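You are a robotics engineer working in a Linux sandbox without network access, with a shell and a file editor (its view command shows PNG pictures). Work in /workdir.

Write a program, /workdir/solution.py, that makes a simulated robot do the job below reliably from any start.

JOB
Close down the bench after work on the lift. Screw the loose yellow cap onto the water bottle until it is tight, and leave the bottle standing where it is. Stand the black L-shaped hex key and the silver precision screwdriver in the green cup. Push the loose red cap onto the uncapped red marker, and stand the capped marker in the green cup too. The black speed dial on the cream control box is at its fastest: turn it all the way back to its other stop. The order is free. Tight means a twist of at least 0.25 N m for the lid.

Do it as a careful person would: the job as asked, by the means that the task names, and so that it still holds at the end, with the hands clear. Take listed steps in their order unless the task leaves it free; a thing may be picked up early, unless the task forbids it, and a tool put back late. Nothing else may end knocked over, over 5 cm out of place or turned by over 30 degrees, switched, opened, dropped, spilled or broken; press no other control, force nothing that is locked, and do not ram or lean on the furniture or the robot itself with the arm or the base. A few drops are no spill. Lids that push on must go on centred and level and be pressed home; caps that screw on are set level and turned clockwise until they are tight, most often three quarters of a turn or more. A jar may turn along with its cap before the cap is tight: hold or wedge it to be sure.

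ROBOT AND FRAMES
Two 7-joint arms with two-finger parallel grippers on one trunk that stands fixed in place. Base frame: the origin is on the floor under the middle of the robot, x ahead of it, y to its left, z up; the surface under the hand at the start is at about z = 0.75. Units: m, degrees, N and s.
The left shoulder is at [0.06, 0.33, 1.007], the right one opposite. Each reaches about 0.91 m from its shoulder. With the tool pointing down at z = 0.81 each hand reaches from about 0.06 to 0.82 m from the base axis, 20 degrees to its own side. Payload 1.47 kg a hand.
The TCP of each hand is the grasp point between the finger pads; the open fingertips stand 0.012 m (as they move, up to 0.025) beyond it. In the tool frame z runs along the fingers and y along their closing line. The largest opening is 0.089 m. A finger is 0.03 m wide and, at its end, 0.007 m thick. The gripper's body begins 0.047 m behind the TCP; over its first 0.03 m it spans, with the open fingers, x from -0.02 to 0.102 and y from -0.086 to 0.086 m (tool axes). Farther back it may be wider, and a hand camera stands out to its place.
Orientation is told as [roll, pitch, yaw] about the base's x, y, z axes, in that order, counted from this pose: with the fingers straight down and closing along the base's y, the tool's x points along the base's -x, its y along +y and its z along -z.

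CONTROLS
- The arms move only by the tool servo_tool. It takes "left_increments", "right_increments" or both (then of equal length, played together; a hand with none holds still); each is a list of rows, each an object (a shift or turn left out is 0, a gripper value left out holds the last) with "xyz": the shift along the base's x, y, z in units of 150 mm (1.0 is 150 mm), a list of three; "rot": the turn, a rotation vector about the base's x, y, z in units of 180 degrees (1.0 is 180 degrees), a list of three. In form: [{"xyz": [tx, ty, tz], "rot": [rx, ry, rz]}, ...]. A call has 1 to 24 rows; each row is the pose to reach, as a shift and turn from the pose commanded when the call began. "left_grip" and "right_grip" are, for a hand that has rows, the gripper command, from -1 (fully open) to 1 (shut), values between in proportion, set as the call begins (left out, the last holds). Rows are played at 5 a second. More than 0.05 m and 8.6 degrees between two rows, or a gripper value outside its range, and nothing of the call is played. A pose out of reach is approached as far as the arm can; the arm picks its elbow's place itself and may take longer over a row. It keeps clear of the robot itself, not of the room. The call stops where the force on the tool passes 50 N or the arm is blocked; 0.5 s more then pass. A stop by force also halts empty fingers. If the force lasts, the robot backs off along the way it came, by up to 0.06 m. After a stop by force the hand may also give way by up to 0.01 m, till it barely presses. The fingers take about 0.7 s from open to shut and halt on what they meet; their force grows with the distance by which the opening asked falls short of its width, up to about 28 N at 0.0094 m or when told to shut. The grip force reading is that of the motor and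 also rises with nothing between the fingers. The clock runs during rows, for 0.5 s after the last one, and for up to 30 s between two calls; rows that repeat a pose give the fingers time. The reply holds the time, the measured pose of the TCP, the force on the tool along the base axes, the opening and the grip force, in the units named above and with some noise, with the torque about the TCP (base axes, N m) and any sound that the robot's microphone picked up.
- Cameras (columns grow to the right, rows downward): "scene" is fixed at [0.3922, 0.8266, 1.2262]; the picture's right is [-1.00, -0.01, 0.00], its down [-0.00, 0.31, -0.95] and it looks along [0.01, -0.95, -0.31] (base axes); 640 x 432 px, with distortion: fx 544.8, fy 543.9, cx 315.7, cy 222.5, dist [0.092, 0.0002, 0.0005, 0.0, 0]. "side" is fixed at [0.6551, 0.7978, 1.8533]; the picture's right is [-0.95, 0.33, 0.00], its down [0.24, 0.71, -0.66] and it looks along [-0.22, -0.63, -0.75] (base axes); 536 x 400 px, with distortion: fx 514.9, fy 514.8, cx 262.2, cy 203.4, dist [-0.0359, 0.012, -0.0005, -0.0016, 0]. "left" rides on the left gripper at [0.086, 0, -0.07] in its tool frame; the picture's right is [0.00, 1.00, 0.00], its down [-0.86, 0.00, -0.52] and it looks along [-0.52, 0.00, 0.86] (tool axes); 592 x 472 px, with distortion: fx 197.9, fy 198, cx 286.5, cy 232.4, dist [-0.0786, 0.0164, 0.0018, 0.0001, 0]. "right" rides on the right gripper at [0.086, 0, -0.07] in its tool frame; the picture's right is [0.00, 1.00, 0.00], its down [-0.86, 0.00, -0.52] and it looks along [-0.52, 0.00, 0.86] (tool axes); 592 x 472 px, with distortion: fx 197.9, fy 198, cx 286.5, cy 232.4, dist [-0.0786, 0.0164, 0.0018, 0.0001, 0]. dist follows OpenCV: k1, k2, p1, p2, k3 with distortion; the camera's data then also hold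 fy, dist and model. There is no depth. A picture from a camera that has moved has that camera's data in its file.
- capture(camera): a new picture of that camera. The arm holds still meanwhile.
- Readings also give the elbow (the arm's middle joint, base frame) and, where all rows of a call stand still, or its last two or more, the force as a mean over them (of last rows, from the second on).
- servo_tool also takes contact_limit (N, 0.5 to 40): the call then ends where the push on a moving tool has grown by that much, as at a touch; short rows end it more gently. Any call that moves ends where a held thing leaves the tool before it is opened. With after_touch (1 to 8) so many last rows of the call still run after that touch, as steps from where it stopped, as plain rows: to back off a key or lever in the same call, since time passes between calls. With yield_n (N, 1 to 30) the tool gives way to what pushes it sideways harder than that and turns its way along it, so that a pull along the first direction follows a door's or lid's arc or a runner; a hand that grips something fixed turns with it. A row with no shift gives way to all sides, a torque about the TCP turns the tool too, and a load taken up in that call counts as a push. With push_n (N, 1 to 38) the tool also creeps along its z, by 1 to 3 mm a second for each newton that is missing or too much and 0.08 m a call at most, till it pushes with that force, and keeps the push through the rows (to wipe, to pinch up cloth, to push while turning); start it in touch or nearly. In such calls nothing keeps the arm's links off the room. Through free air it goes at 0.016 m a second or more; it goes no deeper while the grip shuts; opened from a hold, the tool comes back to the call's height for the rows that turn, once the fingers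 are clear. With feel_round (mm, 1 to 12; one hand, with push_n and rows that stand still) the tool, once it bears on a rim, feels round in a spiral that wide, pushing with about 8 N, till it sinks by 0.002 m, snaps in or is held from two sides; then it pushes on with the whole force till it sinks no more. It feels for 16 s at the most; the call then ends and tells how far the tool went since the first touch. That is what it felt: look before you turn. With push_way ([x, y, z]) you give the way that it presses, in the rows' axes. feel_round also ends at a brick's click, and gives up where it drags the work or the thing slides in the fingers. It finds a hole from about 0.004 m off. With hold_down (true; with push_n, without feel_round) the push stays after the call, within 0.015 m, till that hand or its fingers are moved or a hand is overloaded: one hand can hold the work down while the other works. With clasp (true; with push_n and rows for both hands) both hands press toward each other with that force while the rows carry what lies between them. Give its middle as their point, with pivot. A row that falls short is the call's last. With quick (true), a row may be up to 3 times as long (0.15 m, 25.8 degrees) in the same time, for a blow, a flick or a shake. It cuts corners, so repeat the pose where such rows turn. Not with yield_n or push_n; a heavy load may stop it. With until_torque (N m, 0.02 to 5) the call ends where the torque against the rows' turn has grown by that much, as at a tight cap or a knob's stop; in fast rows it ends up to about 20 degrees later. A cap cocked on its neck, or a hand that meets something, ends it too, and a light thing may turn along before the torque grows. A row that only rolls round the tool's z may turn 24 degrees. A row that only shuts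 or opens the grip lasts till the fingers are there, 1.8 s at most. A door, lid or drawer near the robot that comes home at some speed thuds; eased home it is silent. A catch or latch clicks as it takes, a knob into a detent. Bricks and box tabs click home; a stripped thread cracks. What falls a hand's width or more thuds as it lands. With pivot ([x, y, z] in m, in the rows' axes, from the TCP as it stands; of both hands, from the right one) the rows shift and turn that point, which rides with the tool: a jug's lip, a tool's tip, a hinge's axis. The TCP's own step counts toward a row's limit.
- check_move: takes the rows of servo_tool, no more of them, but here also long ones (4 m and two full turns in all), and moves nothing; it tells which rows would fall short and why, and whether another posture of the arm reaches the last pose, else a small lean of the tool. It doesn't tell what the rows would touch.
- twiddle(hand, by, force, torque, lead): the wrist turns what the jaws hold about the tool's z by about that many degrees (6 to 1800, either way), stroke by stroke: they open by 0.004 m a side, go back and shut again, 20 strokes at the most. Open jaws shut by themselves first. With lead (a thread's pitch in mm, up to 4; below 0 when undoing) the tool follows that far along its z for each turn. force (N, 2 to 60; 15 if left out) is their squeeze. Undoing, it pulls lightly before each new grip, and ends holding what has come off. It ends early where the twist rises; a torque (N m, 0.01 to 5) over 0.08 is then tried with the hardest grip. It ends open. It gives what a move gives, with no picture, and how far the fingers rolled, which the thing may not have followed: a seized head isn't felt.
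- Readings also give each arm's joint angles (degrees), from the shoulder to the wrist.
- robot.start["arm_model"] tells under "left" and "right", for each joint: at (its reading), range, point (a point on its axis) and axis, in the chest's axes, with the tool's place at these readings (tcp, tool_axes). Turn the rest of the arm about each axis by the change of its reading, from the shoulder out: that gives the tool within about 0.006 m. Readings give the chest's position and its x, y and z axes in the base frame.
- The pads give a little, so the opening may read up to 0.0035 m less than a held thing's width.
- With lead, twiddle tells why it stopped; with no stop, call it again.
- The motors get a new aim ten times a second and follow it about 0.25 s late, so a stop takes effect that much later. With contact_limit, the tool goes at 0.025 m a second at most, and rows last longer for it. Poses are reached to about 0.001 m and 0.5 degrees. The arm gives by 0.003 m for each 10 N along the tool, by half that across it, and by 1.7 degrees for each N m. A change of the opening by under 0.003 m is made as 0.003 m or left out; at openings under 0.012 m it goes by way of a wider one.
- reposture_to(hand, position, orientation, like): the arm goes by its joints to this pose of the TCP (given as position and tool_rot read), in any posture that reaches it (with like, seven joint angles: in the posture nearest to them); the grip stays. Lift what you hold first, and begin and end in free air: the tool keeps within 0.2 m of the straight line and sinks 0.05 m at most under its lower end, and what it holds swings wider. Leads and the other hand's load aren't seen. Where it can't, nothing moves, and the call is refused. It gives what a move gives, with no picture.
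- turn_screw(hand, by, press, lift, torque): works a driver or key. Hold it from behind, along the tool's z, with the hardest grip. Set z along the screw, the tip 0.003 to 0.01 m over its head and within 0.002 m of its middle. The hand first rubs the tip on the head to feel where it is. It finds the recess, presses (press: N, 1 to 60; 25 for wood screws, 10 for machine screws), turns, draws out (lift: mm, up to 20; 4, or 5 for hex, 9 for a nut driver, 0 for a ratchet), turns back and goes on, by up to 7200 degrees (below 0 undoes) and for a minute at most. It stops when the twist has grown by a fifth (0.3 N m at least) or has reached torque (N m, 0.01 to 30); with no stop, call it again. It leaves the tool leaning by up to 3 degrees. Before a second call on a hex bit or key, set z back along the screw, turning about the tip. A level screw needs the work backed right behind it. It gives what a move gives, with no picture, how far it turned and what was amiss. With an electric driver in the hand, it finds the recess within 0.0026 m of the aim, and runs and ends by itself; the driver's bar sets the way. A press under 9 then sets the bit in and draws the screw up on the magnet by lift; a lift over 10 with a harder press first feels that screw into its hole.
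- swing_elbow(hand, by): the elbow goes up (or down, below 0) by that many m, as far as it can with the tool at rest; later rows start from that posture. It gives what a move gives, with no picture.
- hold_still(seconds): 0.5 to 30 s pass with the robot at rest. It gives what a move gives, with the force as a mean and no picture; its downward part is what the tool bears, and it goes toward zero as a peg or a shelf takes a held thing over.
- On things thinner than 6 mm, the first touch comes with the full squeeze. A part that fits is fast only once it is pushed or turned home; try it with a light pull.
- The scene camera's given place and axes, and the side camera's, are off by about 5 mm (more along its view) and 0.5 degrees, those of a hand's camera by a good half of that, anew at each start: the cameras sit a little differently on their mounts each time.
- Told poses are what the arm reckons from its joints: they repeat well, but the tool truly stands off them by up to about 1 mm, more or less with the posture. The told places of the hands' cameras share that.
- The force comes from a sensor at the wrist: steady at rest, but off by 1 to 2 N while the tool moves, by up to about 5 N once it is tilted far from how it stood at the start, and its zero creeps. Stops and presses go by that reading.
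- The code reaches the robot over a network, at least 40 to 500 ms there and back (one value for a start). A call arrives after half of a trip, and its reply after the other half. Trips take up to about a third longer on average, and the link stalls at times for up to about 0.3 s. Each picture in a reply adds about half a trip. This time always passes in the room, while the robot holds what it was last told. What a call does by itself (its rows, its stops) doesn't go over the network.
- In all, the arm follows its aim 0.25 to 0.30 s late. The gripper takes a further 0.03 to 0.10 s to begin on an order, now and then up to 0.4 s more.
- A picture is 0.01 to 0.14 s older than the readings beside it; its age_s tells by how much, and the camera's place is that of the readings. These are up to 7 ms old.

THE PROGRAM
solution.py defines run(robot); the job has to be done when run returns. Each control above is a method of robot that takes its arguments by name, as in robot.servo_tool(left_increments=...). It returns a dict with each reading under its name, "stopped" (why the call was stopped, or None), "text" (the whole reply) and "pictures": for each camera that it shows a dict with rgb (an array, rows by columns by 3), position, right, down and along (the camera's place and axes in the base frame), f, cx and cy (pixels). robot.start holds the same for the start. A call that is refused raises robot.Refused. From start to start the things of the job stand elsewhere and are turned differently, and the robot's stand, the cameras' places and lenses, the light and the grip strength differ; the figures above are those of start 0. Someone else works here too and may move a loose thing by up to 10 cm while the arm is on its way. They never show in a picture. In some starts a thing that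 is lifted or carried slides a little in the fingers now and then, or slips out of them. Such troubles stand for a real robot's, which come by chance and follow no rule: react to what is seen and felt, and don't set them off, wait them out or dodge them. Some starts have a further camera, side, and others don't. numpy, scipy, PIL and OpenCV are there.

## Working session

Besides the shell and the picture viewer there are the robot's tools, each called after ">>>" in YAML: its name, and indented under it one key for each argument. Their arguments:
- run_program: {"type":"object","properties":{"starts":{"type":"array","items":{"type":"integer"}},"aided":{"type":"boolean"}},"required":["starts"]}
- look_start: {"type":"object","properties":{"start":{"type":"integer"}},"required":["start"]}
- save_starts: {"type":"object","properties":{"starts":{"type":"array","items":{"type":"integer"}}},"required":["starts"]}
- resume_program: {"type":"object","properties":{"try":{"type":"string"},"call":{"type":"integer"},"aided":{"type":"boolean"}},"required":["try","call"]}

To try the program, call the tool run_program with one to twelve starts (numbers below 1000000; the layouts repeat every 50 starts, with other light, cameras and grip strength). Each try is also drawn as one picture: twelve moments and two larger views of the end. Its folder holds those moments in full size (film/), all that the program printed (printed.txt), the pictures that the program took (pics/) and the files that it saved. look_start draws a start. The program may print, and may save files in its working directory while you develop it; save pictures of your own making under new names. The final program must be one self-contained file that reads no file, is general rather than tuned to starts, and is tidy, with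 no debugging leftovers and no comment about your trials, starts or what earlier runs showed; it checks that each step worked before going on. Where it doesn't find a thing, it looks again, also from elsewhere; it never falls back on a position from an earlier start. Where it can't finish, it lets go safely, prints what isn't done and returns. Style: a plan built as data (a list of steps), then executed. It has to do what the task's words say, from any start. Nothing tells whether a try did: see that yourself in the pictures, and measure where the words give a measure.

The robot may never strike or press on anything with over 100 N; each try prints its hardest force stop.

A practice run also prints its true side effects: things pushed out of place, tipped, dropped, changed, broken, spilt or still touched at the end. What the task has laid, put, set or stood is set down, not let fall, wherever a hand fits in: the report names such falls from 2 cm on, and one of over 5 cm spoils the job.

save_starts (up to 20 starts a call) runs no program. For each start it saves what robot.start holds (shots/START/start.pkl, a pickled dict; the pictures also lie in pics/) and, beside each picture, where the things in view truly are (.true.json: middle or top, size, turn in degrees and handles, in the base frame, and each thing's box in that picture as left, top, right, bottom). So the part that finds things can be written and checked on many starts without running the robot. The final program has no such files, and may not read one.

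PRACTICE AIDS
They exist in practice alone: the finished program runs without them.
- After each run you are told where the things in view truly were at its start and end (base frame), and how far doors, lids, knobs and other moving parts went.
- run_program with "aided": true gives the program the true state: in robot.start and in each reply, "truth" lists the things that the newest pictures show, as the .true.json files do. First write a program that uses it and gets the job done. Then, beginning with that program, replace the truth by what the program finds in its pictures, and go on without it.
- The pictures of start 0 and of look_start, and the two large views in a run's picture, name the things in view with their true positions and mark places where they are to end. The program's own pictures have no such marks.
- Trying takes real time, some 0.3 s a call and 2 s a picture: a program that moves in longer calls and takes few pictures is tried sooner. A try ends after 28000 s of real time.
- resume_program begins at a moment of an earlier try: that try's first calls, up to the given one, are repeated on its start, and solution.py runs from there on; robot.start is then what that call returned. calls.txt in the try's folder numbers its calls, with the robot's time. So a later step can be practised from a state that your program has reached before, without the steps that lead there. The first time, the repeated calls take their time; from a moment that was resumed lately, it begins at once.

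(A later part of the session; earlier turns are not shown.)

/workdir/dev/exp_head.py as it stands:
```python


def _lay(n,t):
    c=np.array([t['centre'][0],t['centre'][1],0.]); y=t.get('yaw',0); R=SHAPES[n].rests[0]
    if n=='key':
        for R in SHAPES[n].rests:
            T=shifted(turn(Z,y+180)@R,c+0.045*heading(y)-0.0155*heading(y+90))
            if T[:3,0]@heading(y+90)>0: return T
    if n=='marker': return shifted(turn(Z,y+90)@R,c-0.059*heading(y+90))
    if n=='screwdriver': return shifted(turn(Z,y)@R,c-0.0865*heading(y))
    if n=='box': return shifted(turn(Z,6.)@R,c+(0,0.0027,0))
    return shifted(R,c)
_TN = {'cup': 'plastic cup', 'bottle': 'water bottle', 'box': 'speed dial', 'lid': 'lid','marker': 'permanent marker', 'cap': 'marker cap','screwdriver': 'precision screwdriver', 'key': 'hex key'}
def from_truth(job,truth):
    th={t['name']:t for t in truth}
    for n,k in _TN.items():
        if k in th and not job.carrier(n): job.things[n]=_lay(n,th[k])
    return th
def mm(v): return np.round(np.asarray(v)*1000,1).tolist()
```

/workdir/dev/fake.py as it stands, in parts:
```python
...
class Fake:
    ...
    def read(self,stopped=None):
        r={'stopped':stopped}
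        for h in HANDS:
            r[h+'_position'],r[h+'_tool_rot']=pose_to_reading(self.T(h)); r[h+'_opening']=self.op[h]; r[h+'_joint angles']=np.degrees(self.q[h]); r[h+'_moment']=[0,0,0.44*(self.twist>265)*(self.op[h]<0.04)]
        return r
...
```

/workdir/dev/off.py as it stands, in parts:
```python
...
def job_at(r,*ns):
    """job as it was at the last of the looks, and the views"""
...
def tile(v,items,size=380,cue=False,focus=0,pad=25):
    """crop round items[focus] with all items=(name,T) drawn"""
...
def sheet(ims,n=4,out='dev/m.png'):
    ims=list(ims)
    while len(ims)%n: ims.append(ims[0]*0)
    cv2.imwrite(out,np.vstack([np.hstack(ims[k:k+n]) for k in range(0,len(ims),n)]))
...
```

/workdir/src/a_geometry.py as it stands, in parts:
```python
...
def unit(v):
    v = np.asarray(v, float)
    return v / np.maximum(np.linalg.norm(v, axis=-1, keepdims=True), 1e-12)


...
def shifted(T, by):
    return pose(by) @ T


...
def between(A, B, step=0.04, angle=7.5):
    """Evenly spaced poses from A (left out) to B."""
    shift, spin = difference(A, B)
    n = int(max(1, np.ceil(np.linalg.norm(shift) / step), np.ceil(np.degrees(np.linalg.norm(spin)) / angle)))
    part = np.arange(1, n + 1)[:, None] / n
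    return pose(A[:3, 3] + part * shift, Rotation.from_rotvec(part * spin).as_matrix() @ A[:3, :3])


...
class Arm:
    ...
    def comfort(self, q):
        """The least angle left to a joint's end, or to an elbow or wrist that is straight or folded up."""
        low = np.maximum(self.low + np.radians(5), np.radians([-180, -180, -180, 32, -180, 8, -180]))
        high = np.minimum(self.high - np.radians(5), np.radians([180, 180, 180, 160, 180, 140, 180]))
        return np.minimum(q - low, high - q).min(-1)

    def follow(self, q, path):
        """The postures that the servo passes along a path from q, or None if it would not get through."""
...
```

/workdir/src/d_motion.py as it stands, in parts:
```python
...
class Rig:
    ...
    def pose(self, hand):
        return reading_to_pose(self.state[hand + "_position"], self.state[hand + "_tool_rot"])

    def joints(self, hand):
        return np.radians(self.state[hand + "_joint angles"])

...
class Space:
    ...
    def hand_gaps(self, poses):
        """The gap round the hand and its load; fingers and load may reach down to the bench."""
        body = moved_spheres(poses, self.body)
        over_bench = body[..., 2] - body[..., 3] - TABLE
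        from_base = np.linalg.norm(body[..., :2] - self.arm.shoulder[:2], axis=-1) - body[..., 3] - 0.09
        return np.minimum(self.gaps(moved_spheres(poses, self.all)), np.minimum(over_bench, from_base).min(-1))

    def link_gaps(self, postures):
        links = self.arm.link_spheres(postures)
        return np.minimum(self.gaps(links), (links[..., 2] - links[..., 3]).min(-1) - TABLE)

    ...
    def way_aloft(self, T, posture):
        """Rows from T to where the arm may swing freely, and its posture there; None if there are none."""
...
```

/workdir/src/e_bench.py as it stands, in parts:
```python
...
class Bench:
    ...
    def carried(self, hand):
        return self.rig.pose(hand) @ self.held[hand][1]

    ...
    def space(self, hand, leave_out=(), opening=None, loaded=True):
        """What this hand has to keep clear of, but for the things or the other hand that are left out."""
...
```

```bash
cd /workdir && dev/L 031_start53 "seat_lid" 60; cat src/a_geometry.py | sed -n 100,234p
```

```text
 35  84  seat_lid right
 39  89  neck at [457,173,856] err [0.6,1.2,-0.5] tilt 0/0
 39  89  load lid match 0.70 at [457,175,986] err [0.4,1.6,-0.4] tilt 2/0 grip [0.8,-0.2,30.2] [-0.03,0,-1]
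 42  92  load lid match 0.69 at [458,174,972] err [1.5,2.4,-1.3] tilt 1/2 grip [2.7,-0.3,31.3] [-0.02,0,-1]
 44  96  . r 13 rows {cl: 3.0} -> [455.5,172.3,993.3] op 31.7 F [-0.6,-0.4,0.3] M [0.06,-0.08,0.01] ST8 the force  []
 44  96  sits False [0.3,0.6,212] tilt 0.2
 45  114  . r 1 rows {push_n: 8,push_way: [-0,-0,-1],feel_round: 4.0} -> [456.2,172,986.6] op 31.7 F [2,0.9,8.3] M [-0.15,-0.21,0.03] 
 47  114  load lid match 0.84 at [459,175,958] err [3.2,4.3,-5.2] tilt 38/0 grip [8.7,-1,33.9] [-0.62,0,-0.79]
 47  114  sits False [5.7,4.5,202.6] tilt 37.5
 50  116  neck at [457,174,856] err [0.5,1.5,0.5] tilt 0/0
 50  116  load lid match 0.63 at [456,174,972] err [2.6,2.9,-3.6] tilt 43/1 grip [7.9,-0.4,31.8] [-0.7,-0,-0.71]
 51  118  . r 7 rows {cl: 3.0} -> [455.6,172.6,998.3] op 31.7 F [-0.6,-0.3,-0.1] M [0.06,-0.09,0] None  [row 2 (row 2: the arm is stretched; short by 
 53  118  load lid match 0.66 at [454,172,972] err [1.3,2,-3] tilt 37/7 grip [7.2,-0,30.7] [-0.72,-0.02,-0.69]
 54  120  . r 6 rows {cl: 3.0} -> [455.6,172.7,998.6] op 31.7 F [-0.5,-0.3,-0.1] M [0.05,-0.08,0.01] None  [row 1 (row 1: the arm is stretched; short 
 56  120  load lid match 0.65 at [454,172,973] err [1.1,2,-2.3] tilt 39/7 grip [7,-0,30.3] [-0.73,-0.03,-0.68]
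 57  121  . r 7 rows {cl: 3.0} -> [455.6,172.7,998.6] op 31.7 F [-0.5,-0.4,-0.1] M [0.07,-0.09,0.01] None  [row 1 (row 1: the arm is stretched; short 
 58  123  . r 13 rows {cl: 3.0} -> [455.9,172.5,994.3] op 31.7 F [-0.3,-0.4,0.3] M [0.05,-0.08,0] ST6 the force  []
 58  123  sits False [1.1,0.7,213.3] tilt 38.5
 59  131  . r 1 rows {push_n: 8,push_way: [-0,-0,-1],feel_round: 5.0} -> [458.8,173.2,986.4] op 31.7 F [-0.7,0.4,0.5] M [0.08,-0.1,0.02] ST1 it sank a
 61  131  load lid match 0.73 at [458,173,961] err [1.9,1.9,-2.3] tilt 37/1 grip [7.4,-0,30.1] [-0.71,-0.03,-0.71]
 61  131  sits False [4.5,1.7,205.5] tilt 36.8
 62  134  . r 6 rows {} -> [457.7,171.5,1001.3] op 31.7 F [0.2,-0.5,0.2] M [0.09,0.01,0.01] None  [row 5 (row 5: the arm is stretched; short by 0.005 
 64  134  neck at [456,173,856] err [0.4,0.8,-0.5] tilt 0/0
 64  134  load lid match 0.70 at [456,170,976] err [1.2,1.4,-2.2] tilt 37/1 grip [6.3,0.3,30.1] [-0.71,-0.04,-0.71]
 65  135  . r 6 rows {cl: 3.0} -> [457.8,171.5,1001.1] op 31.7 F [0.2,-0.4,0] M [0.08,0.01,0] None  [row 1 (row 1: the arm is stretched; short by 0.00
 67  135  load lid match 0.68 at [456,169,976] err [0.7,0.2,-1.8] tilt 35/1 grip [4.9,0.8,29.8] [-0.68,-0.04,-0.73]
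 68  137  . r 6 rows {cl: 3.0} -> [457.8,171.5,1001.1] op 31.7 F [0.1,-0.4,0] M [0.07,0,0.01] None  [row 1 (row 1: the arm is stretched; short by 0.00
 70  137  load lid match 0.69 at [456,170,976] err [0.7,0.6,-1.8] tilt 34/1 grip [5,0.6,29.9] [-0.67,-0.04,-0.74]
 71  138  . r 6 rows {cl: 3.0} -> [456.1,171,1001.5] op 31.7 F [-0.4,-0.6,-0.2] M [0.09,-0.07,0.01] None  [row 1 (row 1: the arm is stretched; short b
 72  141  . r 13 rows {cl: 3.0} -> [456.8,171.3,992.6] op 31.7 F [-0.3,-0.2,0.2] M [0.04,-0.07,0.01] ST10 the forc  []
 72  141  sits False [1.1,-1.5,212.3] tilt 33.5
 73  149  . r 1 rows {push_n: 8,push_way: [-0,-0,-1],feel_round: 7.0} -> [459.5,173,986.2] op 31.7 F [-1,0.3,0.7] M [0.04,-0.07,0.01] ST1 it sank a  [
 75  149  load lid match 0.73 at [458,172,961] err [2.3,2.1,-2.2] tilt 38/1 grip [7.1,0.4,29.7] [-0.73,-0.05,-0.68]
 75  149  sits False [5.1,1.6,205.7] tilt 38.2
 76  151  . r 7 rows {} -> [458.1,171.7,995.7] op 31.7 F [-0.6,-0.8,-0.3] M [0.13,-0.09,0.01] None  [row 4 (row 4: the arm is stretched; short by 0.00
 78  154  set_down right
 81  163  NO ROUTE right 6
 81  163  TROUBLE found no place to set down the lid
 81  163 recover
 81  163 close_bottle
 81  163  hold_bottle left
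 81  163  NO ROUTE right 4
 85  199  neck at [457,175,856] err [0.7,2,0.5] tilt 0/0
 87  204  neck at [456,176,856] err [0.2,2.6,0.5] tilt 0/0
 90  211  . l 1 rows {left_grip: 1.0} -> [458.8,182.2,872.6] op 60.8 F [-0.1,1,0.9] M [0.15,-0.03,0.1] 
 90  211  seat_lid right
 90  211  NO ROUTE right 8
 92  226  set_down right
 95  234  NO ROUTE right 6
 95  234  TROUBLE found no place to set down the lid
 95  234 recover
 95  234 close_bottle
 95  234  hold_bottle left
 95  234  NO ROUTE right 4
 99  265  neck at [456,176,856] err [0.4,3.1,0.5] tilt 0/0
101  270  neck at [456,176,856] err [0.5,3.4,0.5] tilt 0/0
104  277  . l 1 rows {left_grip: 1.0} -> [458.1,183.5,871.8] op 59.2 F [0.1,1.5,0.8] M [0.1,-0.02,0.05] 
104  277  seat_lid right
104  277  NO ROUTE right 8
106  290  set_down right
    return T[:3, 3].tolist(), angles.tolist()


def tool(position, camera_side, lean=0.0):
    """A tool pose with its camera toward that bearing and its fingers leaning that far toward it."""
    return pose(position) @ turn(Z, camera_side) @ turn(Y, -np.asarray(lean, float)) @ frame([0, 0, 0], -Z, X)


# ---------------------------------------------------------------- the robot's shape and reach

def fingertip(opening):
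    """How far the fingertips stand beyond the TCP; the linkage swings them out as it shuts."""
    return np.sqrt(0.055 ** 2 - (opening / 2 - 0.009) ** 2) - 0.0299


def finger_corners(opening):
    return np.array([(x, s * (opening / 2 + y), fingertip(opening))
                     for x in (-0.015, 0.015) for s in (-1, 1) for y in (0.0, 0.007)])


def gripper_spheres(opening):
    """Spheres (x, y, z, radius) in the tool frame that fill the hand."""
    tip, half = fingertip(opening), opening / 2
    spheres = [(0.088, 0, -0.078, 0.023), (0.06, 0, -0.105, 0.013), (-0.048, 0, -0.105, 0.024),
               (0, 0, -0.069, 0.025), (0, 0, -0.165, 0.047), (0, 0, -0.205, 0.045), (0, 0, -0.247, 0.05)]
    for s in (-1, 1):
        for x in (-0.011, 0.0, 0.011):
            spheres += [(x, s * (half + 0.0035), tip - 0.004, 0.0045), (x, s * (half + 0.005), tip - 0.016, 0.006),
                        (x, s * (half + 0.006), tip - 0.03, 0.007)]
        spheres += [(0, s * (half + 0.006), tip - 0.046, 0.013), (0, s * (half + 0.029), tip - 0.063, 0.012),
                    (0, s * (half / 2 + 0.036), tip / 2 - 0.076, 0.012), (0, s * 0.03, -0.069, 0.025),
                    (0, s * 0.02, -0.095, 0.034), (0, s * 0.011, -0.127, 0.04)]
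    return np.array(spheres)


def moved_spheres(T, spheres):
    centres = apply(T, spheres[:, :3])
    return np.concatenate([centres, np.broadcast_to(spheres[:, 3:], centres.shape[:-1] + (1,))], -1)


# Spheres that fill the right arm with all joints at zero: the carrying joint, the place from the shoulder, the radius.
ARM_SPHERES = np.array([
    (4, -0.025, 0.03, 0.635, 0.048), (4, -0.025, -0.01, 0.635, 0.048), (4, -0.025, -0.052, 0.635, 0.048),
    (4, -0.025, -0.058, 0.585, 0.042), (4, -0.025, -0.052, 0.535, 0.042), (4, -0.025, -0.012, 0.495, 0.049),
    (3, -0.025, 0.0, 0.45, 0.054), (3, -0.025, -0.008, 0.4, 0.057), (3, -0.015, -0.055, 0.36, 0.054),
    (3, 0.02, -0.075, 0.325, 0.054), (3, 0.052, -0.078, 0.293, 0.056), (2, 0.052, -0.03, 0.293, 0.055),
    (2, 0.052, 0.02, 0.293, 0.055), (2, 0.025, 0.02, 0.245, 0.056), (2, 0.0, 0.0, 0.2, 0.058),
    (1, 0.0, 0.03, 0.15, 0.058), (1, 0.0, 0.08, 0.1, 0.058), (1, 0.0, 0.08, 0.04, 0.06)])


class Arm:
    """Kinematics of one arm; joint vectors are in radians and come in stacks."""

    def __init__(self, start, hand):
        model = start["arm_model"][hand]
        chest = np.array(start["chest position"])
        self.zero = np.radians(model["at"])
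        self.low, self.high = np.radians(model["range"]).T
        self.points = np.array(model["point"]) + chest
        self.axes = unit(model["axis"])
        self.cross = np.array([np.cross(np.eye(3), axis) for axis in self.axes])
        self.tcp = frame(np.array(model["tcp"]) + chest, model["tool_axes"][2], model["tool_axes"][0])
        self.shoulder = self.points[0]
        self.roll = np.sign(self.axes[6] @ self.tcp[:3, 2])         # which way the last joint turns the tool
        self.carriers = ARM_SPHERES[:, 0].astype(int)
        self.flesh = np.linalg.inv(self.motions(np.zeros((1, 7)))[0, self.carriers]) @ pose(
            self.shoulder + ARM_SPHERES[:, 1:4] * (1, -SIDE[hand], 1))

    def motions(self, q):
        """How the link after each joint has moved from where it was at the start."""
        R, t = np.broadcast_to(np.eye(3), (len(q), 3, 3)), np.zeros((len(q), 3))
        turns, shifts = [], []
        for point, K, angle in zip(self.points, self.cross, (q - self.zero).T[..., None, None]):
            moved = R @ point + t
            R = R @ (np.eye(3) + np.sin(angle) * K + (1 - np.cos(angle)) * (K @ K))
            t = moved - R @ point
            turns.append(R)
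            shifts.append(t)
        return np.swapaxes(pose(shifts, turns), 0, 1)

    def forward(self, q):
        """The tool poses, and a point on and the direction of each joint's axis."""
        links = self.motions(q)
        points, axes = (np.einsum("njab,jb->nja", links[..., :3, :3], v) for v in (self.points, self.axes))
        return links[:, -1] @ self.tcp, points + links[..., :3, 3], axes

    def approach(self, q, goals, rounds):
        """Least-norm steps toward the goals, as the servo takes them; also gives what is left."""
        for k in range(rounds + 1):
            T, points, axes = self.forward(q)
            shift, spin = difference(T, goals)
            error = np.hstack([shift, 0.3 * spin])
            if k < rounds:
                J = np.concatenate([np.cross(axes, T[:, None, :3, 3] - points), 0.3 * axes], 2)
                gram = np.swapaxes(J, 1, 2) @ J + 2e-4 * np.eye(6)
                step = (J @ np.linalg.solve(gram, error[..., None]))[..., 0]
                q = q + step * np.minimum(1.0, 0.35 / np.maximum(np.abs(step).max(1, keepdims=True), 1e-9))
        return q, np.linalg.norm(error, axis=1)

    def solve(self, goals):
        """Elbow-up postures for the goals, and how comfortable they are (below zero: not usable)."""
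        wrist = goals[:, :3, 3] - 0.25 * goals[:, :3, 2] - self.shoulder
        q = np.tile(np.radians([0.0, 0, 0, 110, 0, 70, 0]), (len(goals), 1))
        q[:, 0] = np.arctan2(wrist[:, 1], wrist[:, 0]) * self.axes[0, 2]
        for _ in range(3):
            T, _, axes = self.forward(q)
            x, want = T[:, :3, 0], goals[:, :3, 0]
            q[:, 6] += np.arctan2(np.sum(np.cross(x, want) * axes[:, 6], 1), np.sum(x * want, 1))
            q, error = self.approach(q, goals, 6)
        q[:, 6] = (q[:, 6] + np.pi) % (2 * np.pi) - np.pi
        return q, np.where(error < 0.001, self.comfort(q), -1.0)

    def comfort(self, q):
        """The least angle left to a joint's end, or to an elbow or wrist that is straight or folded up."""
        low = np.maximum(self.low + np.radians(5), np.radians([-180, -180, -180, 32, -180, 8, -180]))
        high = np.minimum(self.high - np.radians(5), np.radians([180, 180, 180, 160, 180, 140, 180]))
        return np.minimum(q - low, high - q).min(-1)

    def follow(self, q, path):
        """The postures that the servo passes along a path from q, or None if it would not get through."""
        postures, q = [], q[None]
        for goal in path:
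            q, error = self.approach(q, goal[None], 2)
            if error[0] > 0.001:
                q, error = self.approach(q, goal[None], 6)
            if error[0] > 0.002 or np.minimum(q - self.low, self.high - q).min() < np.radians(3):
                return None
            postures.append(q[0])
        return np.array(postures)

    def link_spheres(self, q):
        """Spheres round the wrist, the forearm and the upper arm."""
        spheres = (self.motions(q)[:, self.carriers] @ self.flesh)[..., 3]
        spheres[..., 3] = ARM_SPHERES[:, 4]
        return spheres
```

```bash
cd /workdir && cat > dev/t5.py <<'E'
exec(open('dev/off.py').read())
ims=[]
for ns in ((43,44),(46,47),(49,50),(60,61)):
    try: job,vs=job_at('031_start53',*ns)
    except Exception as e: print(ns,e); continue
    T=job.carried('right')
    for v in vs:
        ims+= [tile(v,[('lid',T),('neck',job.things['bottle'])],300),tile(v,[('lid',T)],300,True)]
sheet(ims,4)
E
ls runs/031_start53/s0[3-8]*.pkl | tr '\n' ' ' | sed 's/runs.031_start53.//g'; python dev/t5.py; sed -n 1,518p src/c_vision.py | sed -n 150,400p
```

```text
s030.pkl s032.pkl s038.pkl s039.pkl s041.pkl s042.pkl s046.pkl s047.pkl s049.pkl s050.pkl s052.pkl s053.pkl s055.pkl s056.pkl s060.pkl s061.pkl s063.pkl s064.pkl s066.pkl s067.pkl s069.pkl s070.pkl s074.pkl s075.pkl s085.pkl s087.pkl (43, 44) [Errno 2] No such file or directory: 'runs/031_start53/s043.pkl'
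        return cv2.remap(self.cues()[cue] if cue else self.rgb, pixels, None, cv2.INTER_LINEAR), trusted

    def wood_colour(self):
        """The hue of the bench top in this picture, or the one given if little of the bench is seen."""
        colours, seen = self.at_points(None, level_grid((0.33, 0.8, -0.45, 0.5), TABLE, 0.008))
        r, g, b = colours[seen > 0.9].T + 1
        woody = (r > g) & (g > b) & (r < 1.35 * g) & (b > 0.5 * g) & (r > 1.15 * b) & (g > 50) & (r < 252)
        if woody.sum() > 150:
            return np.array([np.median(r[woody] / g[woody]), 1.0, np.median(b[woody] / g[woody])])
        return self.wood

    def cues(self):
        """For each colour cue, how surely each pixel has it."""
        if self.maps is None:
            self.wood = self.wood_colour()
            r, g, b = np.moveaxis(self.rgb / (self.wood / WOOD).astype(np.float32), 2, 0)
            maps = {"red": ramp((r - g - abs(g - b)) / (r + 15), 0.08, 0.45),
                    "yellow": ramp((b + 8) / (np.minimum(r, g) + 8), 0.72, 0.48) * ramp(r / (g + 1), 0.85, 1.0),
                    "green": ramp((g - np.maximum(r, b)) / (g + 12), 0.04, 0.24),
                    "blue": ramp((b - r) / (b + 25), 0.15, 0.35) * ramp(b / (g + 1), 1.0, 1.15)}
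            maps["yellow"] *= ramp(g / (r + 1), 0.5, 0.62)
            plain = 1 - np.max(list(maps.values()), 0)
            glare = ramp(self.rgb[..., 0], 244, 252)
            grey = ramp((b + 6) / (r + 6), 0.79, 0.91) * plain
            woody = np.minimum(plain, 1 - grey * (1 - glare)) * self.seen * (g > 45) + 1e-4
            light = (g + 1) / (cv2.blur(woody * (g + 1), (41, 41)) / cv2.blur(woody, (41, 41)))
            dark = np.maximum(ramp(light, 0.86, 0.52), ramp(g, 45, 25)) * plain
            maps["pale"] = grey * ramp(light, 0.45, 0.7) * (1 - glare * ramp(self.rgb[..., 2], 250, 238))
            maps["label"] = np.maximum(maps["pale"], maps["green"])
            maps["steel"] = np.maximum(grey * (1 - glare), dark)
            maps["clutter"] = np.max([maps["steel"], maps["pale"], 1 - plain], 0)
            self.maps = maps
        return self.maps


def level_grid(region, height, step):
    x, y = np.meshgrid(np.arange(region[0], region[1], step), np.arange(region[2], region[3], step))
    return np.stack([x, y, np.full_like(x, height)], -1)


def inset(outline, points):
    """How far the points lie, seen from above, inside a convex counterclockwise outline."""
    inward = unit(np.roll(outline, -1, 0) - outline)[:, ::-1] * (-1, 1)
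    return (points[..., :2] @ inward.T - np.sum(outline * inward, 1)).min(-1)


def pieces_of(name, T):
    return [apply(T, part.outline) for part in SHAPES[name].parts]


# ---------------------------------------------------------------- finding things

class Patch:
    """The bit of a view round a thing, in which drawings of the thing are compared with the cues."""
    FINE = 4

    def __init__(self, view, shape, T, blur):
        self.view, self.shape, self.blur = view, shape, blur
        points = apply(T, np.concatenate([part.outline for part in shape.parts if part.cue]))
        pixels = view.project(points)
        self.step = int(np.sqrt(np.prod(np.minimum(np.ptp(pixels, axis=0), 400)) / 9000)) + 1
        margin = (3 * blur + 4) * self.step
        self.low = np.maximum(pixels.min(0) - margin, 0).astype(int)
        self.size = ((np.minimum(pixels.max(0) + margin, view.seen.shape[::-1]) - self.low) // self.step).astype(int)
        self.pixel = self.step * view.depth(points.mean(0)) / view.picture["f"]
        self.usable = self.size.min() > 6 and view.depth(points).min() > 0.015
        if self.usable:
            seen = np.array([self.cut(view.trusted(cue)) for cue in shape.cues])
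            self.seen, drawn = seen * (1 - self.draw(T, ["clear"])), self.draw(T, shape.cues)
            reach = np.ones((2 * int(2 * blur + 2) + 1,) * 2, np.uint8)
            self.near = np.array([cv2.dilate((layer > 0).astype(np.uint8), reach) > 0 for layer in drawn])
            self.cues = self.smooth([self.cut(view.cues()[cue]) for cue in shape.cues])
            outlines = [[view.project(apply(T, part.outline)) for part in shape.parts if part.cue == cue]
                        for cue in shape.cues]
            whole = [min(sum(map(area_of, parts)), area_of(np.concatenate(parts))) for parts in outlines]
            self.shares = np.minimum((drawn * seen).sum((1, 2)) * self.step ** 2 / np.maximum(whole, 1.0), 1.0)
            self.share = self.shares.mean()
            self.usable = self.share > 0.12

    def cut(self, image):
        (u, v), (w, h) = self.low, self.size * self.step
        return cv2.resize(image[v:v + h, u:u + w], tuple(self.size), interpolation=cv2.INTER_AREA)

    def smooth(self, layers):
        return np.array([cv2.GaussianBlur(layer, (0, 0), self.blur) for layer in layers * self.seen]) * self.near

    def draw(self, T, cues):
        canvas = np.zeros(self.size[::-1] * self.FINE, np.uint8)
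        parts = [part for part in self.shape.parts if part.cue in cues]
        eye = at(np.linalg.inv(T), self.view.camera[:3, 3])
        for part in sorted(parts, key=lambda part: -np.linalg.norm(part.outline.mean(0) - eye)):
            pixels = self.view.project(apply(T, part.outline))
            paint(canvas, (pixels - self.low + 0.5) * self.FINE / self.step - 0.5, cues.index(part.cue) + 1)
        return np.array([cv2.resize((canvas == k + 1).astype(np.float32), tuple(self.size),
                                    interpolation=cv2.INTER_AREA) for k in range(len(cues))])

    def misfit(self, T):
        return (self.smooth(self.draw(T, self.shape.cues)) - self.cues)[self.near]

    def slack(self, T):
        """How the misfit changes with the likely errors of each cue's spread and strength."""
        drawn = self.draw(T, self.shape.cues)
        spread = np.hypot(*np.gradient(drawn, axis=(1, 2))) * (0.7 / self.step + 0.0007 / self.pixel)
        alone = np.eye(len(drawn))[:, :, None, None]
        return np.stack([self.smooth(change)[self.near] for change in (*(alone * spread), *(alone * 0.2 * drawn))], 1)

    def overlaps(self, T):
        """For each cue, what drawing and picture have in common over their union, a pixel's shift allowed."""
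        drawn = self.smooth(self.draw(T, self.shape.cues))
        tried = np.array([np.roll(drawn, shift, (1, 2)) for shift in itertools.product((-1, 0, 1), repeat=2)])
        return (np.minimum(tried, self.cues).sum((2, 3)) / (np.maximum(tried, self.cues).sum((2, 3)) + 1e-6)).max(0)


def patches_of(shape, T, views, blur):
    return [patch for patch in (Patch(view, shape, T, blur) for view in views) if patch.usable]


def best_views(shape, T, views, count=3):
    """Those of the views that show most of the thing, and from nearest."""
    def worth(patch):
        return patch.share ** 2 / np.linalg.norm(patch.view.camera[:3, 3] - at(T, shape.middle))
    return [patch.view for patch in sorted(patches_of(shape, T, views, 0.9), key=worth, reverse=True)[:count]]


def match_of(shape, T, views, blur=0.9):
    """How well the views show the cues of the thing at this pose: 1 is perfect; a hidden cue tells nothing."""
    shares, overlaps = np.full(len(shape.cues), 1e-6), np.zeros(len(shape.cues))
    for patch in patches_of(shape, T, views, blur):
        shares, overlaps = shares + patch.shares, overlaps + patch.shares * patch.overlaps(T)
    hidden = np.maximum(0.25 - shares, 0.0)
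    return float(np.exp(np.log((overlaps + hidden * 0.6 * shape.least_match) / (shares + hidden) + 1e-3).mean()))


def is_there(shape, T, views, least):
    """Whether one of the views has the thing's place in plain sight, and its cues there."""
    return any(patch.shares.min() > 0.5 and patch.overlaps(T).min() > least
               for patch in patches_of(shape, T, views, 1.6))


def refine(shape, T, views, shifts, spins=(), about=None, blurs=(3.0, 1.6, 0.8)):
    """Fits a pose to the views. The shifts and spins (round about) are the errors that it is likely to have.

    Besides, each view may see the thing shifted by the error of its own camera.
    """
    about = shape.middle if about is None else about
    centre, lever = at(T, about), np.linalg.norm(shape.outline - about, axis=1).max()
    twists = block_diag(np.reshape(shifts, (-1, 3)), np.reshape(spins, (-1, 3)))
    count, amounts, seeing = len(twists), np.zeros(len(twists) + 3 * len(views)), []
    for k, view in enumerate(views):
        sight = centre - view.camera[:3, 3]
        axes, distance = frame(centre, sight, view.camera[:3, 0])[:3, :3].T, np.linalg.norm(sight)
        pixel = distance / view.picture["f"]
        across, along = np.hypot(0.7 * pixel, 0.0005), np.hypot(2 * pixel * distance / lever, 0.002)
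        effects = np.pad(twists, ((0, 3 * len(views)), (0, 0)))
        effects[count + 3 * k:count + 3 * k + 3, :3] = axes * [[across], [across], [along]]
        probes = block_diag(axes * [[1], [1], [distance / lever]], unit(np.reshape(spins, (-1, 3))) / lever)
        seeing.append((view, effects, probes))

    def moved(twist):
        return pose(centre + twist[:3], Rotation.from_rotvec(twist[3:]).as_matrix()) @ pose(-centre) @ T

    def judge(tried):
        misfit = np.concatenate([patch.misfit(moved(tried @ effects)) for patch, effects in patches]) / NOISE
        excused = slack.T @ misfit
        return misfit, misfit @ misfit - excused @ excuse @ excused + tried @ tried

    for blur in blurs:
        patches, slopes, slacks, in_pixels = [], [], [], []
        for view, effects, probes in seeing:
            twist = amounts @ effects
            patch = Patch(view, shape, moved(twist), blur)
            if patch.usable:
                patches.append((patch, effects))
                in_pixels.append(effects @ np.linalg.pinv(patch.pixel * probes))
                changes = [patch.misfit(moved(twist + half)) - patch.misfit(moved(twist - half))
                           for half in 0.5 * patch.pixel * probes]
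                slopes.append((in_pixels[-1] @ changes).T / NOISE)
                slacks.append(patch.slack(moved(twist)) / NOISE)
        if not patches:
            break
        slack = block_diag(*slacks)
        J = np.hstack([np.vstack(slopes), slack])
        excuse, solver = (np.linalg.inv(M.T @ M + np.eye(M.shape[1])) for M in (slack, J))
        (misfit, cost), stride = judge(amounts), 2 * blur
        for _ in range(7):
            step = -(solver @ (J.T @ misfit + np.pad(amounts, (0, slack.shape[1]))))[:len(amounts)]
            pixels = np.abs(step @ np.hstack(in_pixels)).max() + 1e-9
            tried = amounts + step * min(1.0, stride / pixels)
            new_misfit, new_cost = judge(tried)
            if new_cost < cost:
                amounts, misfit, cost = tried, new_misfit, new_cost
            else:
                stride = min(stride, pixels) / 3
            if min(stride, pixels) < 0.05 * blur:
                break
    return moved(amounts[:count] @ twists)


def guesses(shape, rest, views, region, top, count):
    """Likely poses in the region, from plans of the cues that are searched with plans of the thing.

    They lie on the bench top within reach; steel keeps away from its ends, where dark things look like steel.
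    """
    step = 0.0025
    centred = shifted(rest, -at(rest, shape.middle) * (1, 1, 0))
    half = int(np.linalg.norm(apply(centred, shape.outline)[:, :2], axis=1).max() / step) + 5
    poses = turn(Z, np.arange(0, 360, 7.5 if shape.has_heading(rest) else 360)) @ centred
    scores = 1.0
    for cue in shape.cues:
        outlines = [part.outline for part in shape.parts if part.cue == cue]
        grid = level_grid(region, apply(rest, np.concatenate(outlines))[:, 2].mean(), step)
        values, trusted = np.swapaxes([view.at_points(cue, grid) for view in views], 0, 1)
        plan = cv2.GaussianBlur((values * trusted).sum(0) / np.maximum(trusted.sum(0), 0.7), (0, 0), 0.8)
        layers = []
        for T in poses:
            inside = np.zeros((2 * half + 1,) * 2, np.uint8)
            for outline in outlines:
                paint(inside, apply(T, outline)[:, :2] / step + half, 1)
            around = cv2.dilate(inside, np.ones((9, 9), np.uint8)) - cv2.dilate(inside, np.ones((3, 3), np.uint8))
            kernel = inside / inside.sum() - (1.8 if cue == "steel" else 1.0) * around / around.sum()
            layers.append(cv2.filter2D(plan, -1, kernel.astype(np.float32), borderType=cv2.BORDER_CONSTANT))
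        scores = scores * np.maximum(layers, 0.0)
    room = np.minimum(*(inset(top, grid + side * 0.025 * ("steel" in shape.cues) * Y) for side in (-1, 1)))
    best, found = scores.max(0) * (room > -0.005) * (np.hypot(*grid.T[:2]).T < WITHIN_REACH), []
    while len(found) < count and best.max() > 0.03 ** len(shape.cues):
        row, column = np.unravel_index(best.argmax(), best.shape)
        found.append(shifted(poses[scores[:, row, column].argmax()], grid[row, column] * (1, 1, 0)))
        cv2.circle(best, (int(column), int(row)), 12, 0.0, -1)
    return found


def settle_on_bench(shape, T, views, known=False):
    """The resting pose near T that fits the views best, and its match. A known thing may have its telltale hidden."""
    views = best_views(shape, T, views)
    T = refine(shape, T, views, (0.02 * X, 0.02 * Y), [0.3 * Z] * shape.has_heading(T))
    match = match_of(shape, T, views)
    if shape.telltale and (not known or any(patch.share > 0.3 for patch in patches_of(shape.telltale, T, views, 0.9))):
        match = np.sqrt(match * match_of(shape.telltale, T, views))
    return T, match


def end_for_end(shape, T):
    return turned(T, at(T, shape.spheres[:, :3].mean(0)), T[:3, 0] if abs(T[2, 2]) > 0.9 else Z, 180.0)


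def search(name, views, top, earlier, region=BENCH, last=None):
    """The pose at which the thing rests on the bench top, or None. Its last pose and an upright one are favoured.

    What the earlier views show as well was there when the thing was not, and only resembles it. With no last pose,
    the thing has to be in sight in more than one view.
    """
```

View /workdir/dev/m.png

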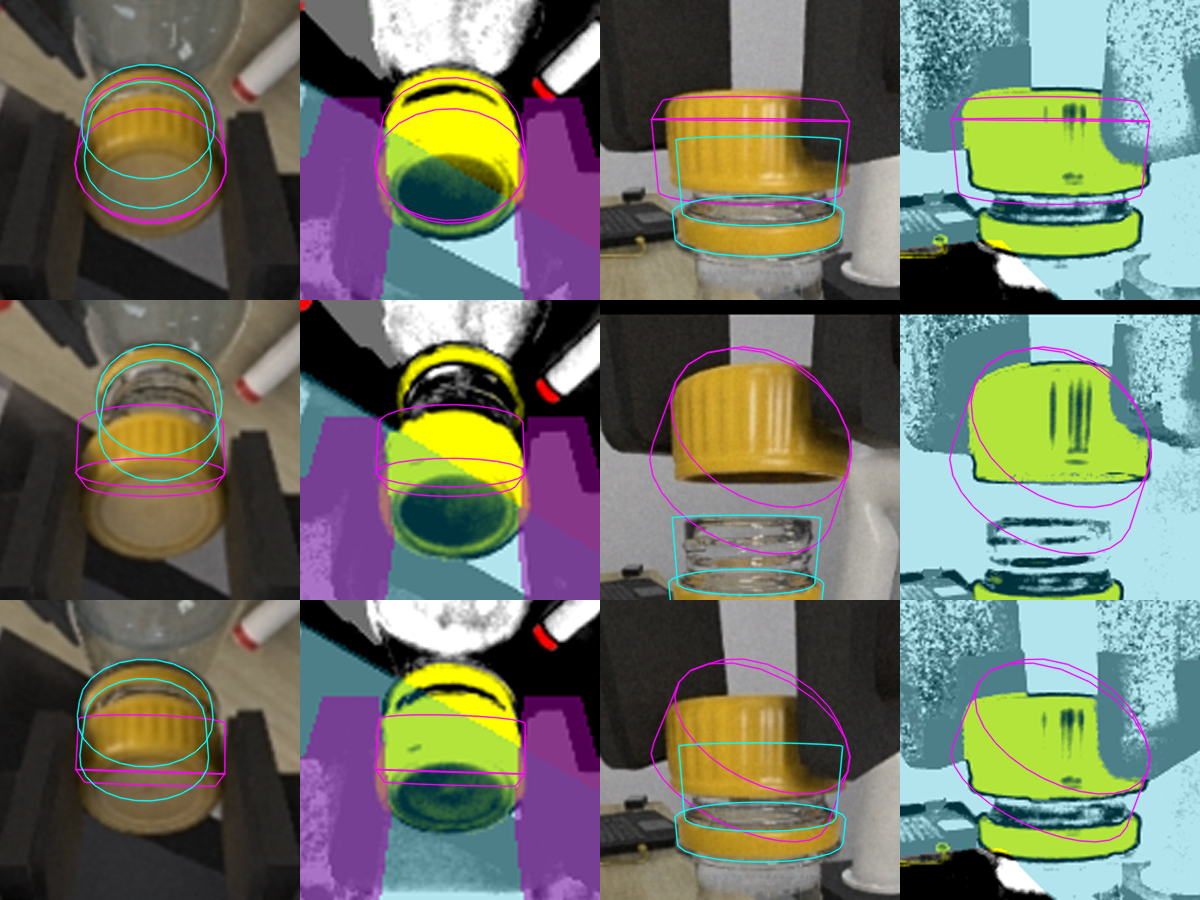

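```bash
cd /workdir && sed -n 400,440p src/c_vision.py; sed -n 1,60p src/c_vision.py
```

```text
    """
    shape = SHAPES[name]
    fits = [] if last is None else [(*settle_on_bench(shape, last, views, known=True), 0.06)]
    for rest in shape.rests if not fits or fits[0][1] < 0.7 else []:
        starts = guesses(shape, rest, views, region, top, 8)
        starts.sort(key=lambda T: -match_of(shape, T, best_views(shape, T, views), 1.5))
        fits += [(*settle_on_bench(shape, T, views), 0.0) for T in starts[:4 - len(shape.rests)]]
    fits = [fit for fit in fits if fit[2] or not is_there(shape, fit[0], earlier, 0.45 * fit[1])]
    if last is None:
        fits = [fit for fit in fits if sum(patch.shares.min() for patch in patches_of(shape, fit[0], views, 0.9)) > 1.4]
    T, match, _ = max(fits, key=lambda fit: fit[1] + fit[2] - 0.1 * shape.has_heading(fit[0]), default=(None, 0.0, 0.0))
    if match > 0.3 and shape.round and shape.has_heading(T):
        other, other_match = settle_on_bench(shape, end_for_end(shape, T), views)
        if other_match > match + 0.03 * (last is not None):
            T, match = other, other_match
    return T if match >= max(shape.least_match, shape.least_first_match * (last is None)) else None


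def hollowness(view, T, height, radius):
    """How much darker the middle of a round thing's end is than its rim."""
    rings = heading(np.arange(0.0, 360.0, 10.0)) * radius * np.array([0.2, 0.45, 0.78, 0.84, 0.9])[:, None, None]
    light = sample(view.rgb[..., 0], view.project(apply(T, rings + height * Z)))
    return 1 - np.median(light[:2]) / (np.median(light[2:].max(0)) + 1)


def seen_aside(view, T, stretch, radius, aside):
    """How far toward aside the view shows a red stretch of a round thing from its axis; None if it is not plain."""
    across, shifts = np.arange(-0.018, 0.018, 0.0002), np.arange(-0.005, 0.005, 0.00005)
    grid = apply(T, np.linspace(*stretch, 8)[:, None] * Z)[:, None] + across[:, None] * aside
    slope = ndimage.gaussian_filter1d(view.at_points("red", grid)[0].mean(0), 4.0, order=1)
    rise, fall = np.interp(shifts - radius, across, slope), -np.interp(shifts + radius, across, slope)
    best = (rise + fall).argmax()
    return shifts[best] if min(rise[best], fall[best]) > 0.02 else None


def disc(size):
    return cv2.getStructuringElement(cv2.MORPH_ELLIPSE, (size, size))


def cup_evidence(view, cup):
    """For each pixel, how much speaks for something thin and dark, something pale, and something red in the cup."""


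# ---------------------------------------------------------------- pictures

BENCH = (0.2, 0.92, -0.62, 0.62)        # the part of the bench that is searched: x from, to, y from, to
WITHIN_REACH = 0.9                      # from the base axis
WOOD = np.array([1.1, 1.0, 0.78])       # the hue of the bench top, to which each picture is balanced
GREY_CUES = ("pale", "label", "steel", "clutter")
NOISE = 0.6                             # of a cue in one pixel, allowing for the errors that neighbours share


def ramp(value, zero, one):
    return np.clip((value - zero) / (one - zero), 0.0, 1.0).astype(np.float32)


def through_lens(picture, points):
    """Pixels of points that are given in the camera's own axes."""
    depth = np.maximum(points[..., 2], 0.005)
    x, y = np.clip(points[..., 0] / depth, -3, 3), np.clip(points[..., 1] / depth, -3, 3)
    k1, k2, p1, p2, k3 = picture.get("dist", np.zeros(5))
    r2 = x * x + y * y
    radial = 1 + r2 * (k1 + r2 * (k2 + r2 * k3))
    u = x * radial + 2 * p1 * x * y + p2 * (r2 + 2 * x * x)
    v = y * radial + p1 * (r2 + 2 * y * y) + 2 * p2 * x * y
    fx, fy = picture["f"], picture.get("fy", picture["f"])
    return np.stack([fx * u + picture["cx"] - 0.5, fy * v + picture["cy"] - 0.5], -1)


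def told_camera(picture):
    return frame(picture["position"], picture["along"], picture["right"])


def sample(image, pixels):
    return ndimage.map_coordinates(image, [pixels[..., 1], pixels[..., 0]], order=1)


def paint(canvas, pixels, value):
    hull = cv2.convexHull(np.round(np.clip(pixels, -4000, 4000) * 16).astype(np.int32))
    cv2.fillConvexPoly(canvas, hull, value, shift=4)


def area_of(pixels):
    return cv2.contourArea(cv2.convexHull(pixels.astype(np.float32)))


# Edges of a finger's outline: from, to (x, y outward of the pad, z from the tip) and which way is outside.
FINGER_EDGES = np.array([[(0.009, 0.0007, 0), (-0.009, 0.0007, 0), (0, -1, 1)],
                         [(-0.0157, 0.0007, -0.006), (-0.0157, 0.0007, -0.028), (-1, -1, 0)],
                         [(0.016, 0.007, -0.004), (0.016, 0.007, -0.010), (0, 1, 0)],
                         [(0.016, 0.008, -0.021), (0.016, 0.008, -0.032), (0, 1, 0)],
                         [(0.014, 0.0037, 0), (0.014, 0.0057, 0), (0, 0, 1)]])


def find_mount(pictures, mount, opening):
    """Corrects a hand camera's place in the tool frame by where its pictures show the open fingers."""
    start, end, outward = np.swapaxes(FINGER_EDGES, 0, 1)
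    edge = np.linspace(start, end, 8) + (0, opening / 2, fingertip(opening))
    points, along, outward = (np.concatenate([a, a * (1, -1, 1)]).reshape(-1, 3)
                              for a in np.broadcast_arrays(edge, unit(end - start), outward))
```

```bash
cd /workdir && cat > dev/why.py <<'E'
"""why.py run look hand : why no route leaves this pose"""
exec(open('dev/off.py').read())
r,n,hand=sys.argv[1],int(sys.argv[2]),sys.argv[3]
job,vs=job_at(r,n); sp=job.space(hand); T=job.rig.pose(hand); q=job.rig.joints(hand); arm=sp.arm
print('T',mm(T[:3,3]),'z',T[:3,2].round(2),'q',np.degrees(q).round(),'comfort %.2f'%arm.comfort(q),'hand gap %.4f link gap %.4f'%(sp.hand_gaps(T),sp.link_gaps(q[None])[0]), 'held',{h:v[0] for h,v in job.held.items()})
print('range',np.degrees(arm.low).round(),np.degrees(arm.high).round())
for name,by in dict(up=Z,back=unit((arm.shoulder-T[:3,3])*(1,1,0)),tool=-T[:3,2]).items():
    out=[]
    for d in (0.02,0.05,0.1,0.2):
        path=between(T,shifted(T,d*by),0.02); P=arm.follow(q,path)
        out.append('%.2f: hand %.3f link %s'%(d,sp.hand_gaps(path).min(),None if P is None else '%.3f'%sp.link_gaps(P).min()))
    print(name,out)
print('aloft',sp.way_aloft(T,q) is not None)
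E
python dev/why.py 031_start53 85 right; python dev/why.py 031_start50 299 right; dev/L 031_start54 "TROUBLE" 70 | cut -c1-170; dev/L 031_start56 . 300 | grep -B6 -A6 "50 N\|the force on" | head -0; grep -n "force on the tool\|passed" runs/031_start56/log.txt | head
```

```text
T [458.0, 171.6, 995.3] z [-0.12 -0.09 -0.99] q [ 49.  58.   9.  23.  -5. 108.  14.] comfort -0.16 hand gap 0.0010 link gap 0.0400 held {'right': 'lid'}
range [-175. -116. -175.   -3. -175.  -95. -175.] [175. 118. 175. 181. 175. 178. 175.]
up ['0.02: hand 0.013 link None', '0.05: hand 0.009 link None', '0.10: hand 0.013 link None', '0.20: hand 0.011 link None']
back ['0.02: hand 0.002 link None', '0.05: hand 0.004 link None', '0.10: hand 0.004 link None', '0.20: hand 0.004 link None']
tool ['0.02: hand 0.013 link None', '0.05: hand 0.009 link None', '0.10: hand 0.013 link None', '0.20: hand 0.013 link None']
aloft False
T [639.5, 91.2, 848.4] z [ 0.02  0.04 -1.  ] q [ 40.  60. -10.  45.  10.  73. 155.] comfort 0.23 hand gap 0.0222 link gap 0.0102 held {'right': 'marker'}
range [-175. -116. -175.   -3. -175.  -95. -175.] [175. 118. 175. 181. 175. 178. 175.]
up ['0.02: hand 0.025 link 0.008', '0.05: hand 0.027 link 0.008', '0.10: hand 0.028 link None', '0.20: hand 0.028 link None']
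back ['0.02: hand 0.003 link 0.006', '0.05: hand -0.020 link 0.007', '0.10: hand -0.020 link 0.007', '0.20: hand -0.031 link 0.006']
tool ['0.02: hand 0.027 link 0.008', '0.05: hand 0.027 link 0.008', '0.10: hand 0.027 link None', '0.20: hand 0.027 link None']
aloft False
 29  68  TROUBLE the lid slipped from the fingers
 29  68 recover
 30  69 close_bottle
 30  69  survey
 42  89  take lid
 42  89  find_mouth lid
 47  99  refit lid at [629,-316,756] err [0.3,-0.5,0.5] tilt 0/180
 47  99  hollowness 0.28
 47  99  mouth True lid [0,-0,-1] {name: lid,centre: [0.629,-0.316,0.756],size: [0.032,0.032,0.013],yaw: 13,tilt: 180,foot_top_z: [0.75,0.763]}
 50  108  close_in right lid
 51  108  refit lid at [629,-317,758] err [-0.2,-0.8,2.3] tilt 0/180
 54  112  refit lid at [629,-316,758] err [-0.2,-0.4,2.3] tilt 0/180
 57  117  . r 1 rows {right_grip: 1.0} -> [625.7,-307.8,779.9] op 31.1 F [-0.2,-0.1,0.1] M [0.03,-0.01,0.05] 
 58  119  set_down right
 63  132  . r 16 rows {cl: 3.0} -> [533,316.4,779.5] op 31.1 F [0,0.2,0.9] M [-0.03,-0.03,-0.01] ST15 the forc  []
 66  134  refit lid at [532,335,766] err [0.2,-2.7,0] dyaw 0.4
 66  134  find_mouth lid
 73  152  refit lid at [533,337,766] err [0.5,-0.6,0] dyaw 2.8
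 73  152  hollowness 0.21
 77  161  refit lid at [533,338,766] err [0.8,-0.2,0] dyaw 2.4
 77  161  hollowness 0.01
 77  161  mouth True lid [0.1,1,0] {name: lid,centre: [0.532,0.338,0.766],size: [0.032,0.032,0.013],yaw: -8,tilt: 90,foot_top_z: [0.749,0.783]}
 80  170  close_in left lid
 81  170  refit lid at [532,337,766] err [0.3,-0.8,0] dyaw 0.3
 84  174  refit lid at [533,338,766] err [0.7,0.3,0] dyaw 0.0
 87  180  . l 1 rows {left_grip: 1.0} -> [535,355.5,777.9] op 31.1 F [1.1,-0.1,0.8] M [0.1,0.08,-0.15] 
 88  181  set_down left
 92  190  . l 16 rows {cl: 3.0} -> [521.8,327.8,780] op 31.1 F [-0.4,-0.2,1.3] M [-0.07,-0.05,-0.01] ST13 the force  []
 95  193  refit lid at [518,341,756] err [0.9,-3.9,0.5] tilt 0/0
 95  193  find_mouth lid
 99  202  refit lid at [517,345,756] err [0.5,-0.3,0.5] tilt 0/0
 99  202  hollowness 0.01
 99  202  mouth True lid [0,0,1] {name: lid,centre: [0.517,0.345,0.756],size: [0.032,0.032,0.013],yaw: 28,tilt: 0,foot_top_z: [0.75,0.763]}
102  210  close_in left lid
103  210  refit lid at [517,344,756] err [-0.5,-0.8,0.5] tilt 0/0
106  215  refit lid at [517,344,756] err [-0.3,-0.6,0.5] tilt 0/0
109  220  . l 1 rows {left_grip: 1.0} -> [517,344.8,779.9] op 31.1 F [0.6,-0.1,0.4] M [-0.01,0.08,0] 
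110  221  hold_bottle right
114  231  neck at [490,-60,856] err [0.2,-0.4,0.5] tilt 0/0
116  236  neck at [490,-61,856] err [-0.1,-0.6,0.5] tilt 0/0
119  243  . r 1 rows {right_grip: 1.0} -> [492.9,-67.6,871.4] op 60.5 F [0.8,-0.3,0.1] M [0.05,0.02,0.05] 
119  243  seat_lid left
123  249  neck at [490,-60,856] err [-0.1,-0.5,-0.5] tilt 0/0
123  249  load lid match 0.57 at [490,-63,986] err [-0.4,-2.1,0.5] tilt 4/0 grip [3.1,-0.3,29.8] [-0.08,0.01,-1]
126  251  load lid match 0.64 at [491,-63,971] err [0.9,-4.8,-0.8] tilt 1/4 grip [5.3,-1.2,30.9] [-0.08,0.02,-1]
129  253  load lid match 0.65 at [490,-63,972] err [1.2,-6.7,-2.1] tilt 1/4 grip [7,-2.4,31.5] [-0.09,0.03,-1]
131  257  . l 13 rows {cl: 3.0} -> [489.5,-55.2,994.2] op 31.1 F [0.5,-0.2,1.1] M [0.04,0.03,0] ST7 the force  []
131  257  sits False [0.4,0.8,212.2] tilt 0.2
132  274  . l 1 rows {push_n: 8,push_way: [-0,-0,-1],feel_round: 4.0} -> [490.1,-56.3,993.9] op 31.1 F [1.6,2.9,8] M [0.04,0.04,0.02] 
134  274  load lid match 0.63 at [491,-63,968] err [1.3,-8.2,-1.6] tilt 4/3 grip [9.7,-3.1,31.2] [-0.16,0.04,-0.99]
134  274  sits False [1.4,-3.2,211.9] tilt 4.3
137  277  neck at [490,-61,856] err [0.3,-0.6,-0.5] tilt 0/0
137  277  load lid match 0.63 at [489,-64,985] err [1.1,-7.8,-0.3] tilt 7/4 grip [9.5,-2.6,29.3] [-0.21,0.04,-0.98]
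140  279  load lid match 0.63 at [490,-60,972] err [1.1,-6.7,-1.4] tilt 4/11 grip [9.2,-2.5,30.2] [-0.28,0.05,-0.96]
143  281  load lid match 0.65 at [490,-60,972] err [0.4,-5.7,-1.9] tilt 3/15 grip [8.7,-2.3,30.4] [-0.33,0.07,-0.94]
145  285  . l 13 rows {cl: 3.0} -> [490.1,-62.2,995.8] op 31.1 F [0.3,0.1,1.1] M [-0.01,0.01,0] ST6 the force  []
145  285  sits False [0.1,0.1,214.1] tilt 0.4
146  302  . l 1 rows {push_n: 8,push_way: [-0,-0,-1],feel_round: 5.0} -> [495.3,-59.5,995.4] op 31.1 F [-4.7,-1.2,8.6] M [-0.01,0.11,-0.01] 
148  302  load lid match 0.64 at [496,-58,971] err [0.6,-5.8,-2.4] tilt 4/17 grip [8.8,-2.3,30] [-0.38,0.08,-0.92]
148  302  sits False [5.2,2.4,214.1] tilt 3.9
151  305  neck at [491,-61,856] err [0.7,-1.1,-0.5] tilt 0/1
151  305  load lid match 0.54 at [498,-54,986] err [0.8,-5.2,-1] tilt 4/17 grip [8.4,-1.9,28.7] [-0.39,0.08,-0.92]
154  308  load lid match 0.69 at [490,-57,970] err [-0.2,-1.3,-3.5] tilt 1/21 grip [5.5,-0.5,32.7] [-0.41,0.09,-0.91]
157  310  load lid match 0.68 at [491,-61,973] err [-0.3,-1.2,-3.2] tilt 2/22 grip [6.2,-0.3,31.7] [-0.44,0.09,-0.89]
159  313  . l 13 rows {cl: 3.0} -> [492,-70.4,996.9] op 31.1 F [0.2,-0.3,0.6] M [0.02,0.02,0.01] ST4 the force  []
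159  313  sits False [0.2,-0.7,215.7] tilt 0.3
160  323  . l 1 rows {push_n: 8,push_way: [-0,-0,-1],feel_round: 7.0} -> [489.3,-75.1,986.2] op 31.1 F [0.7,-0.2,1.2] M [0.11,-0.01,-0.01] ST1 it sank
162  323  load lid match 0.64 at [490,-66,962] err [0.7,-0.6,-3] tilt 5/24 grip [5.3,-0.6,31.8] [-0.39,0.04,-0.92]
162  323  sits True [-1.1,-4,205.6] tilt 4.7
166  326  lid on neck at [489,-59,963] err [-0.1,5.3,-0.5] tilt 0/30
```

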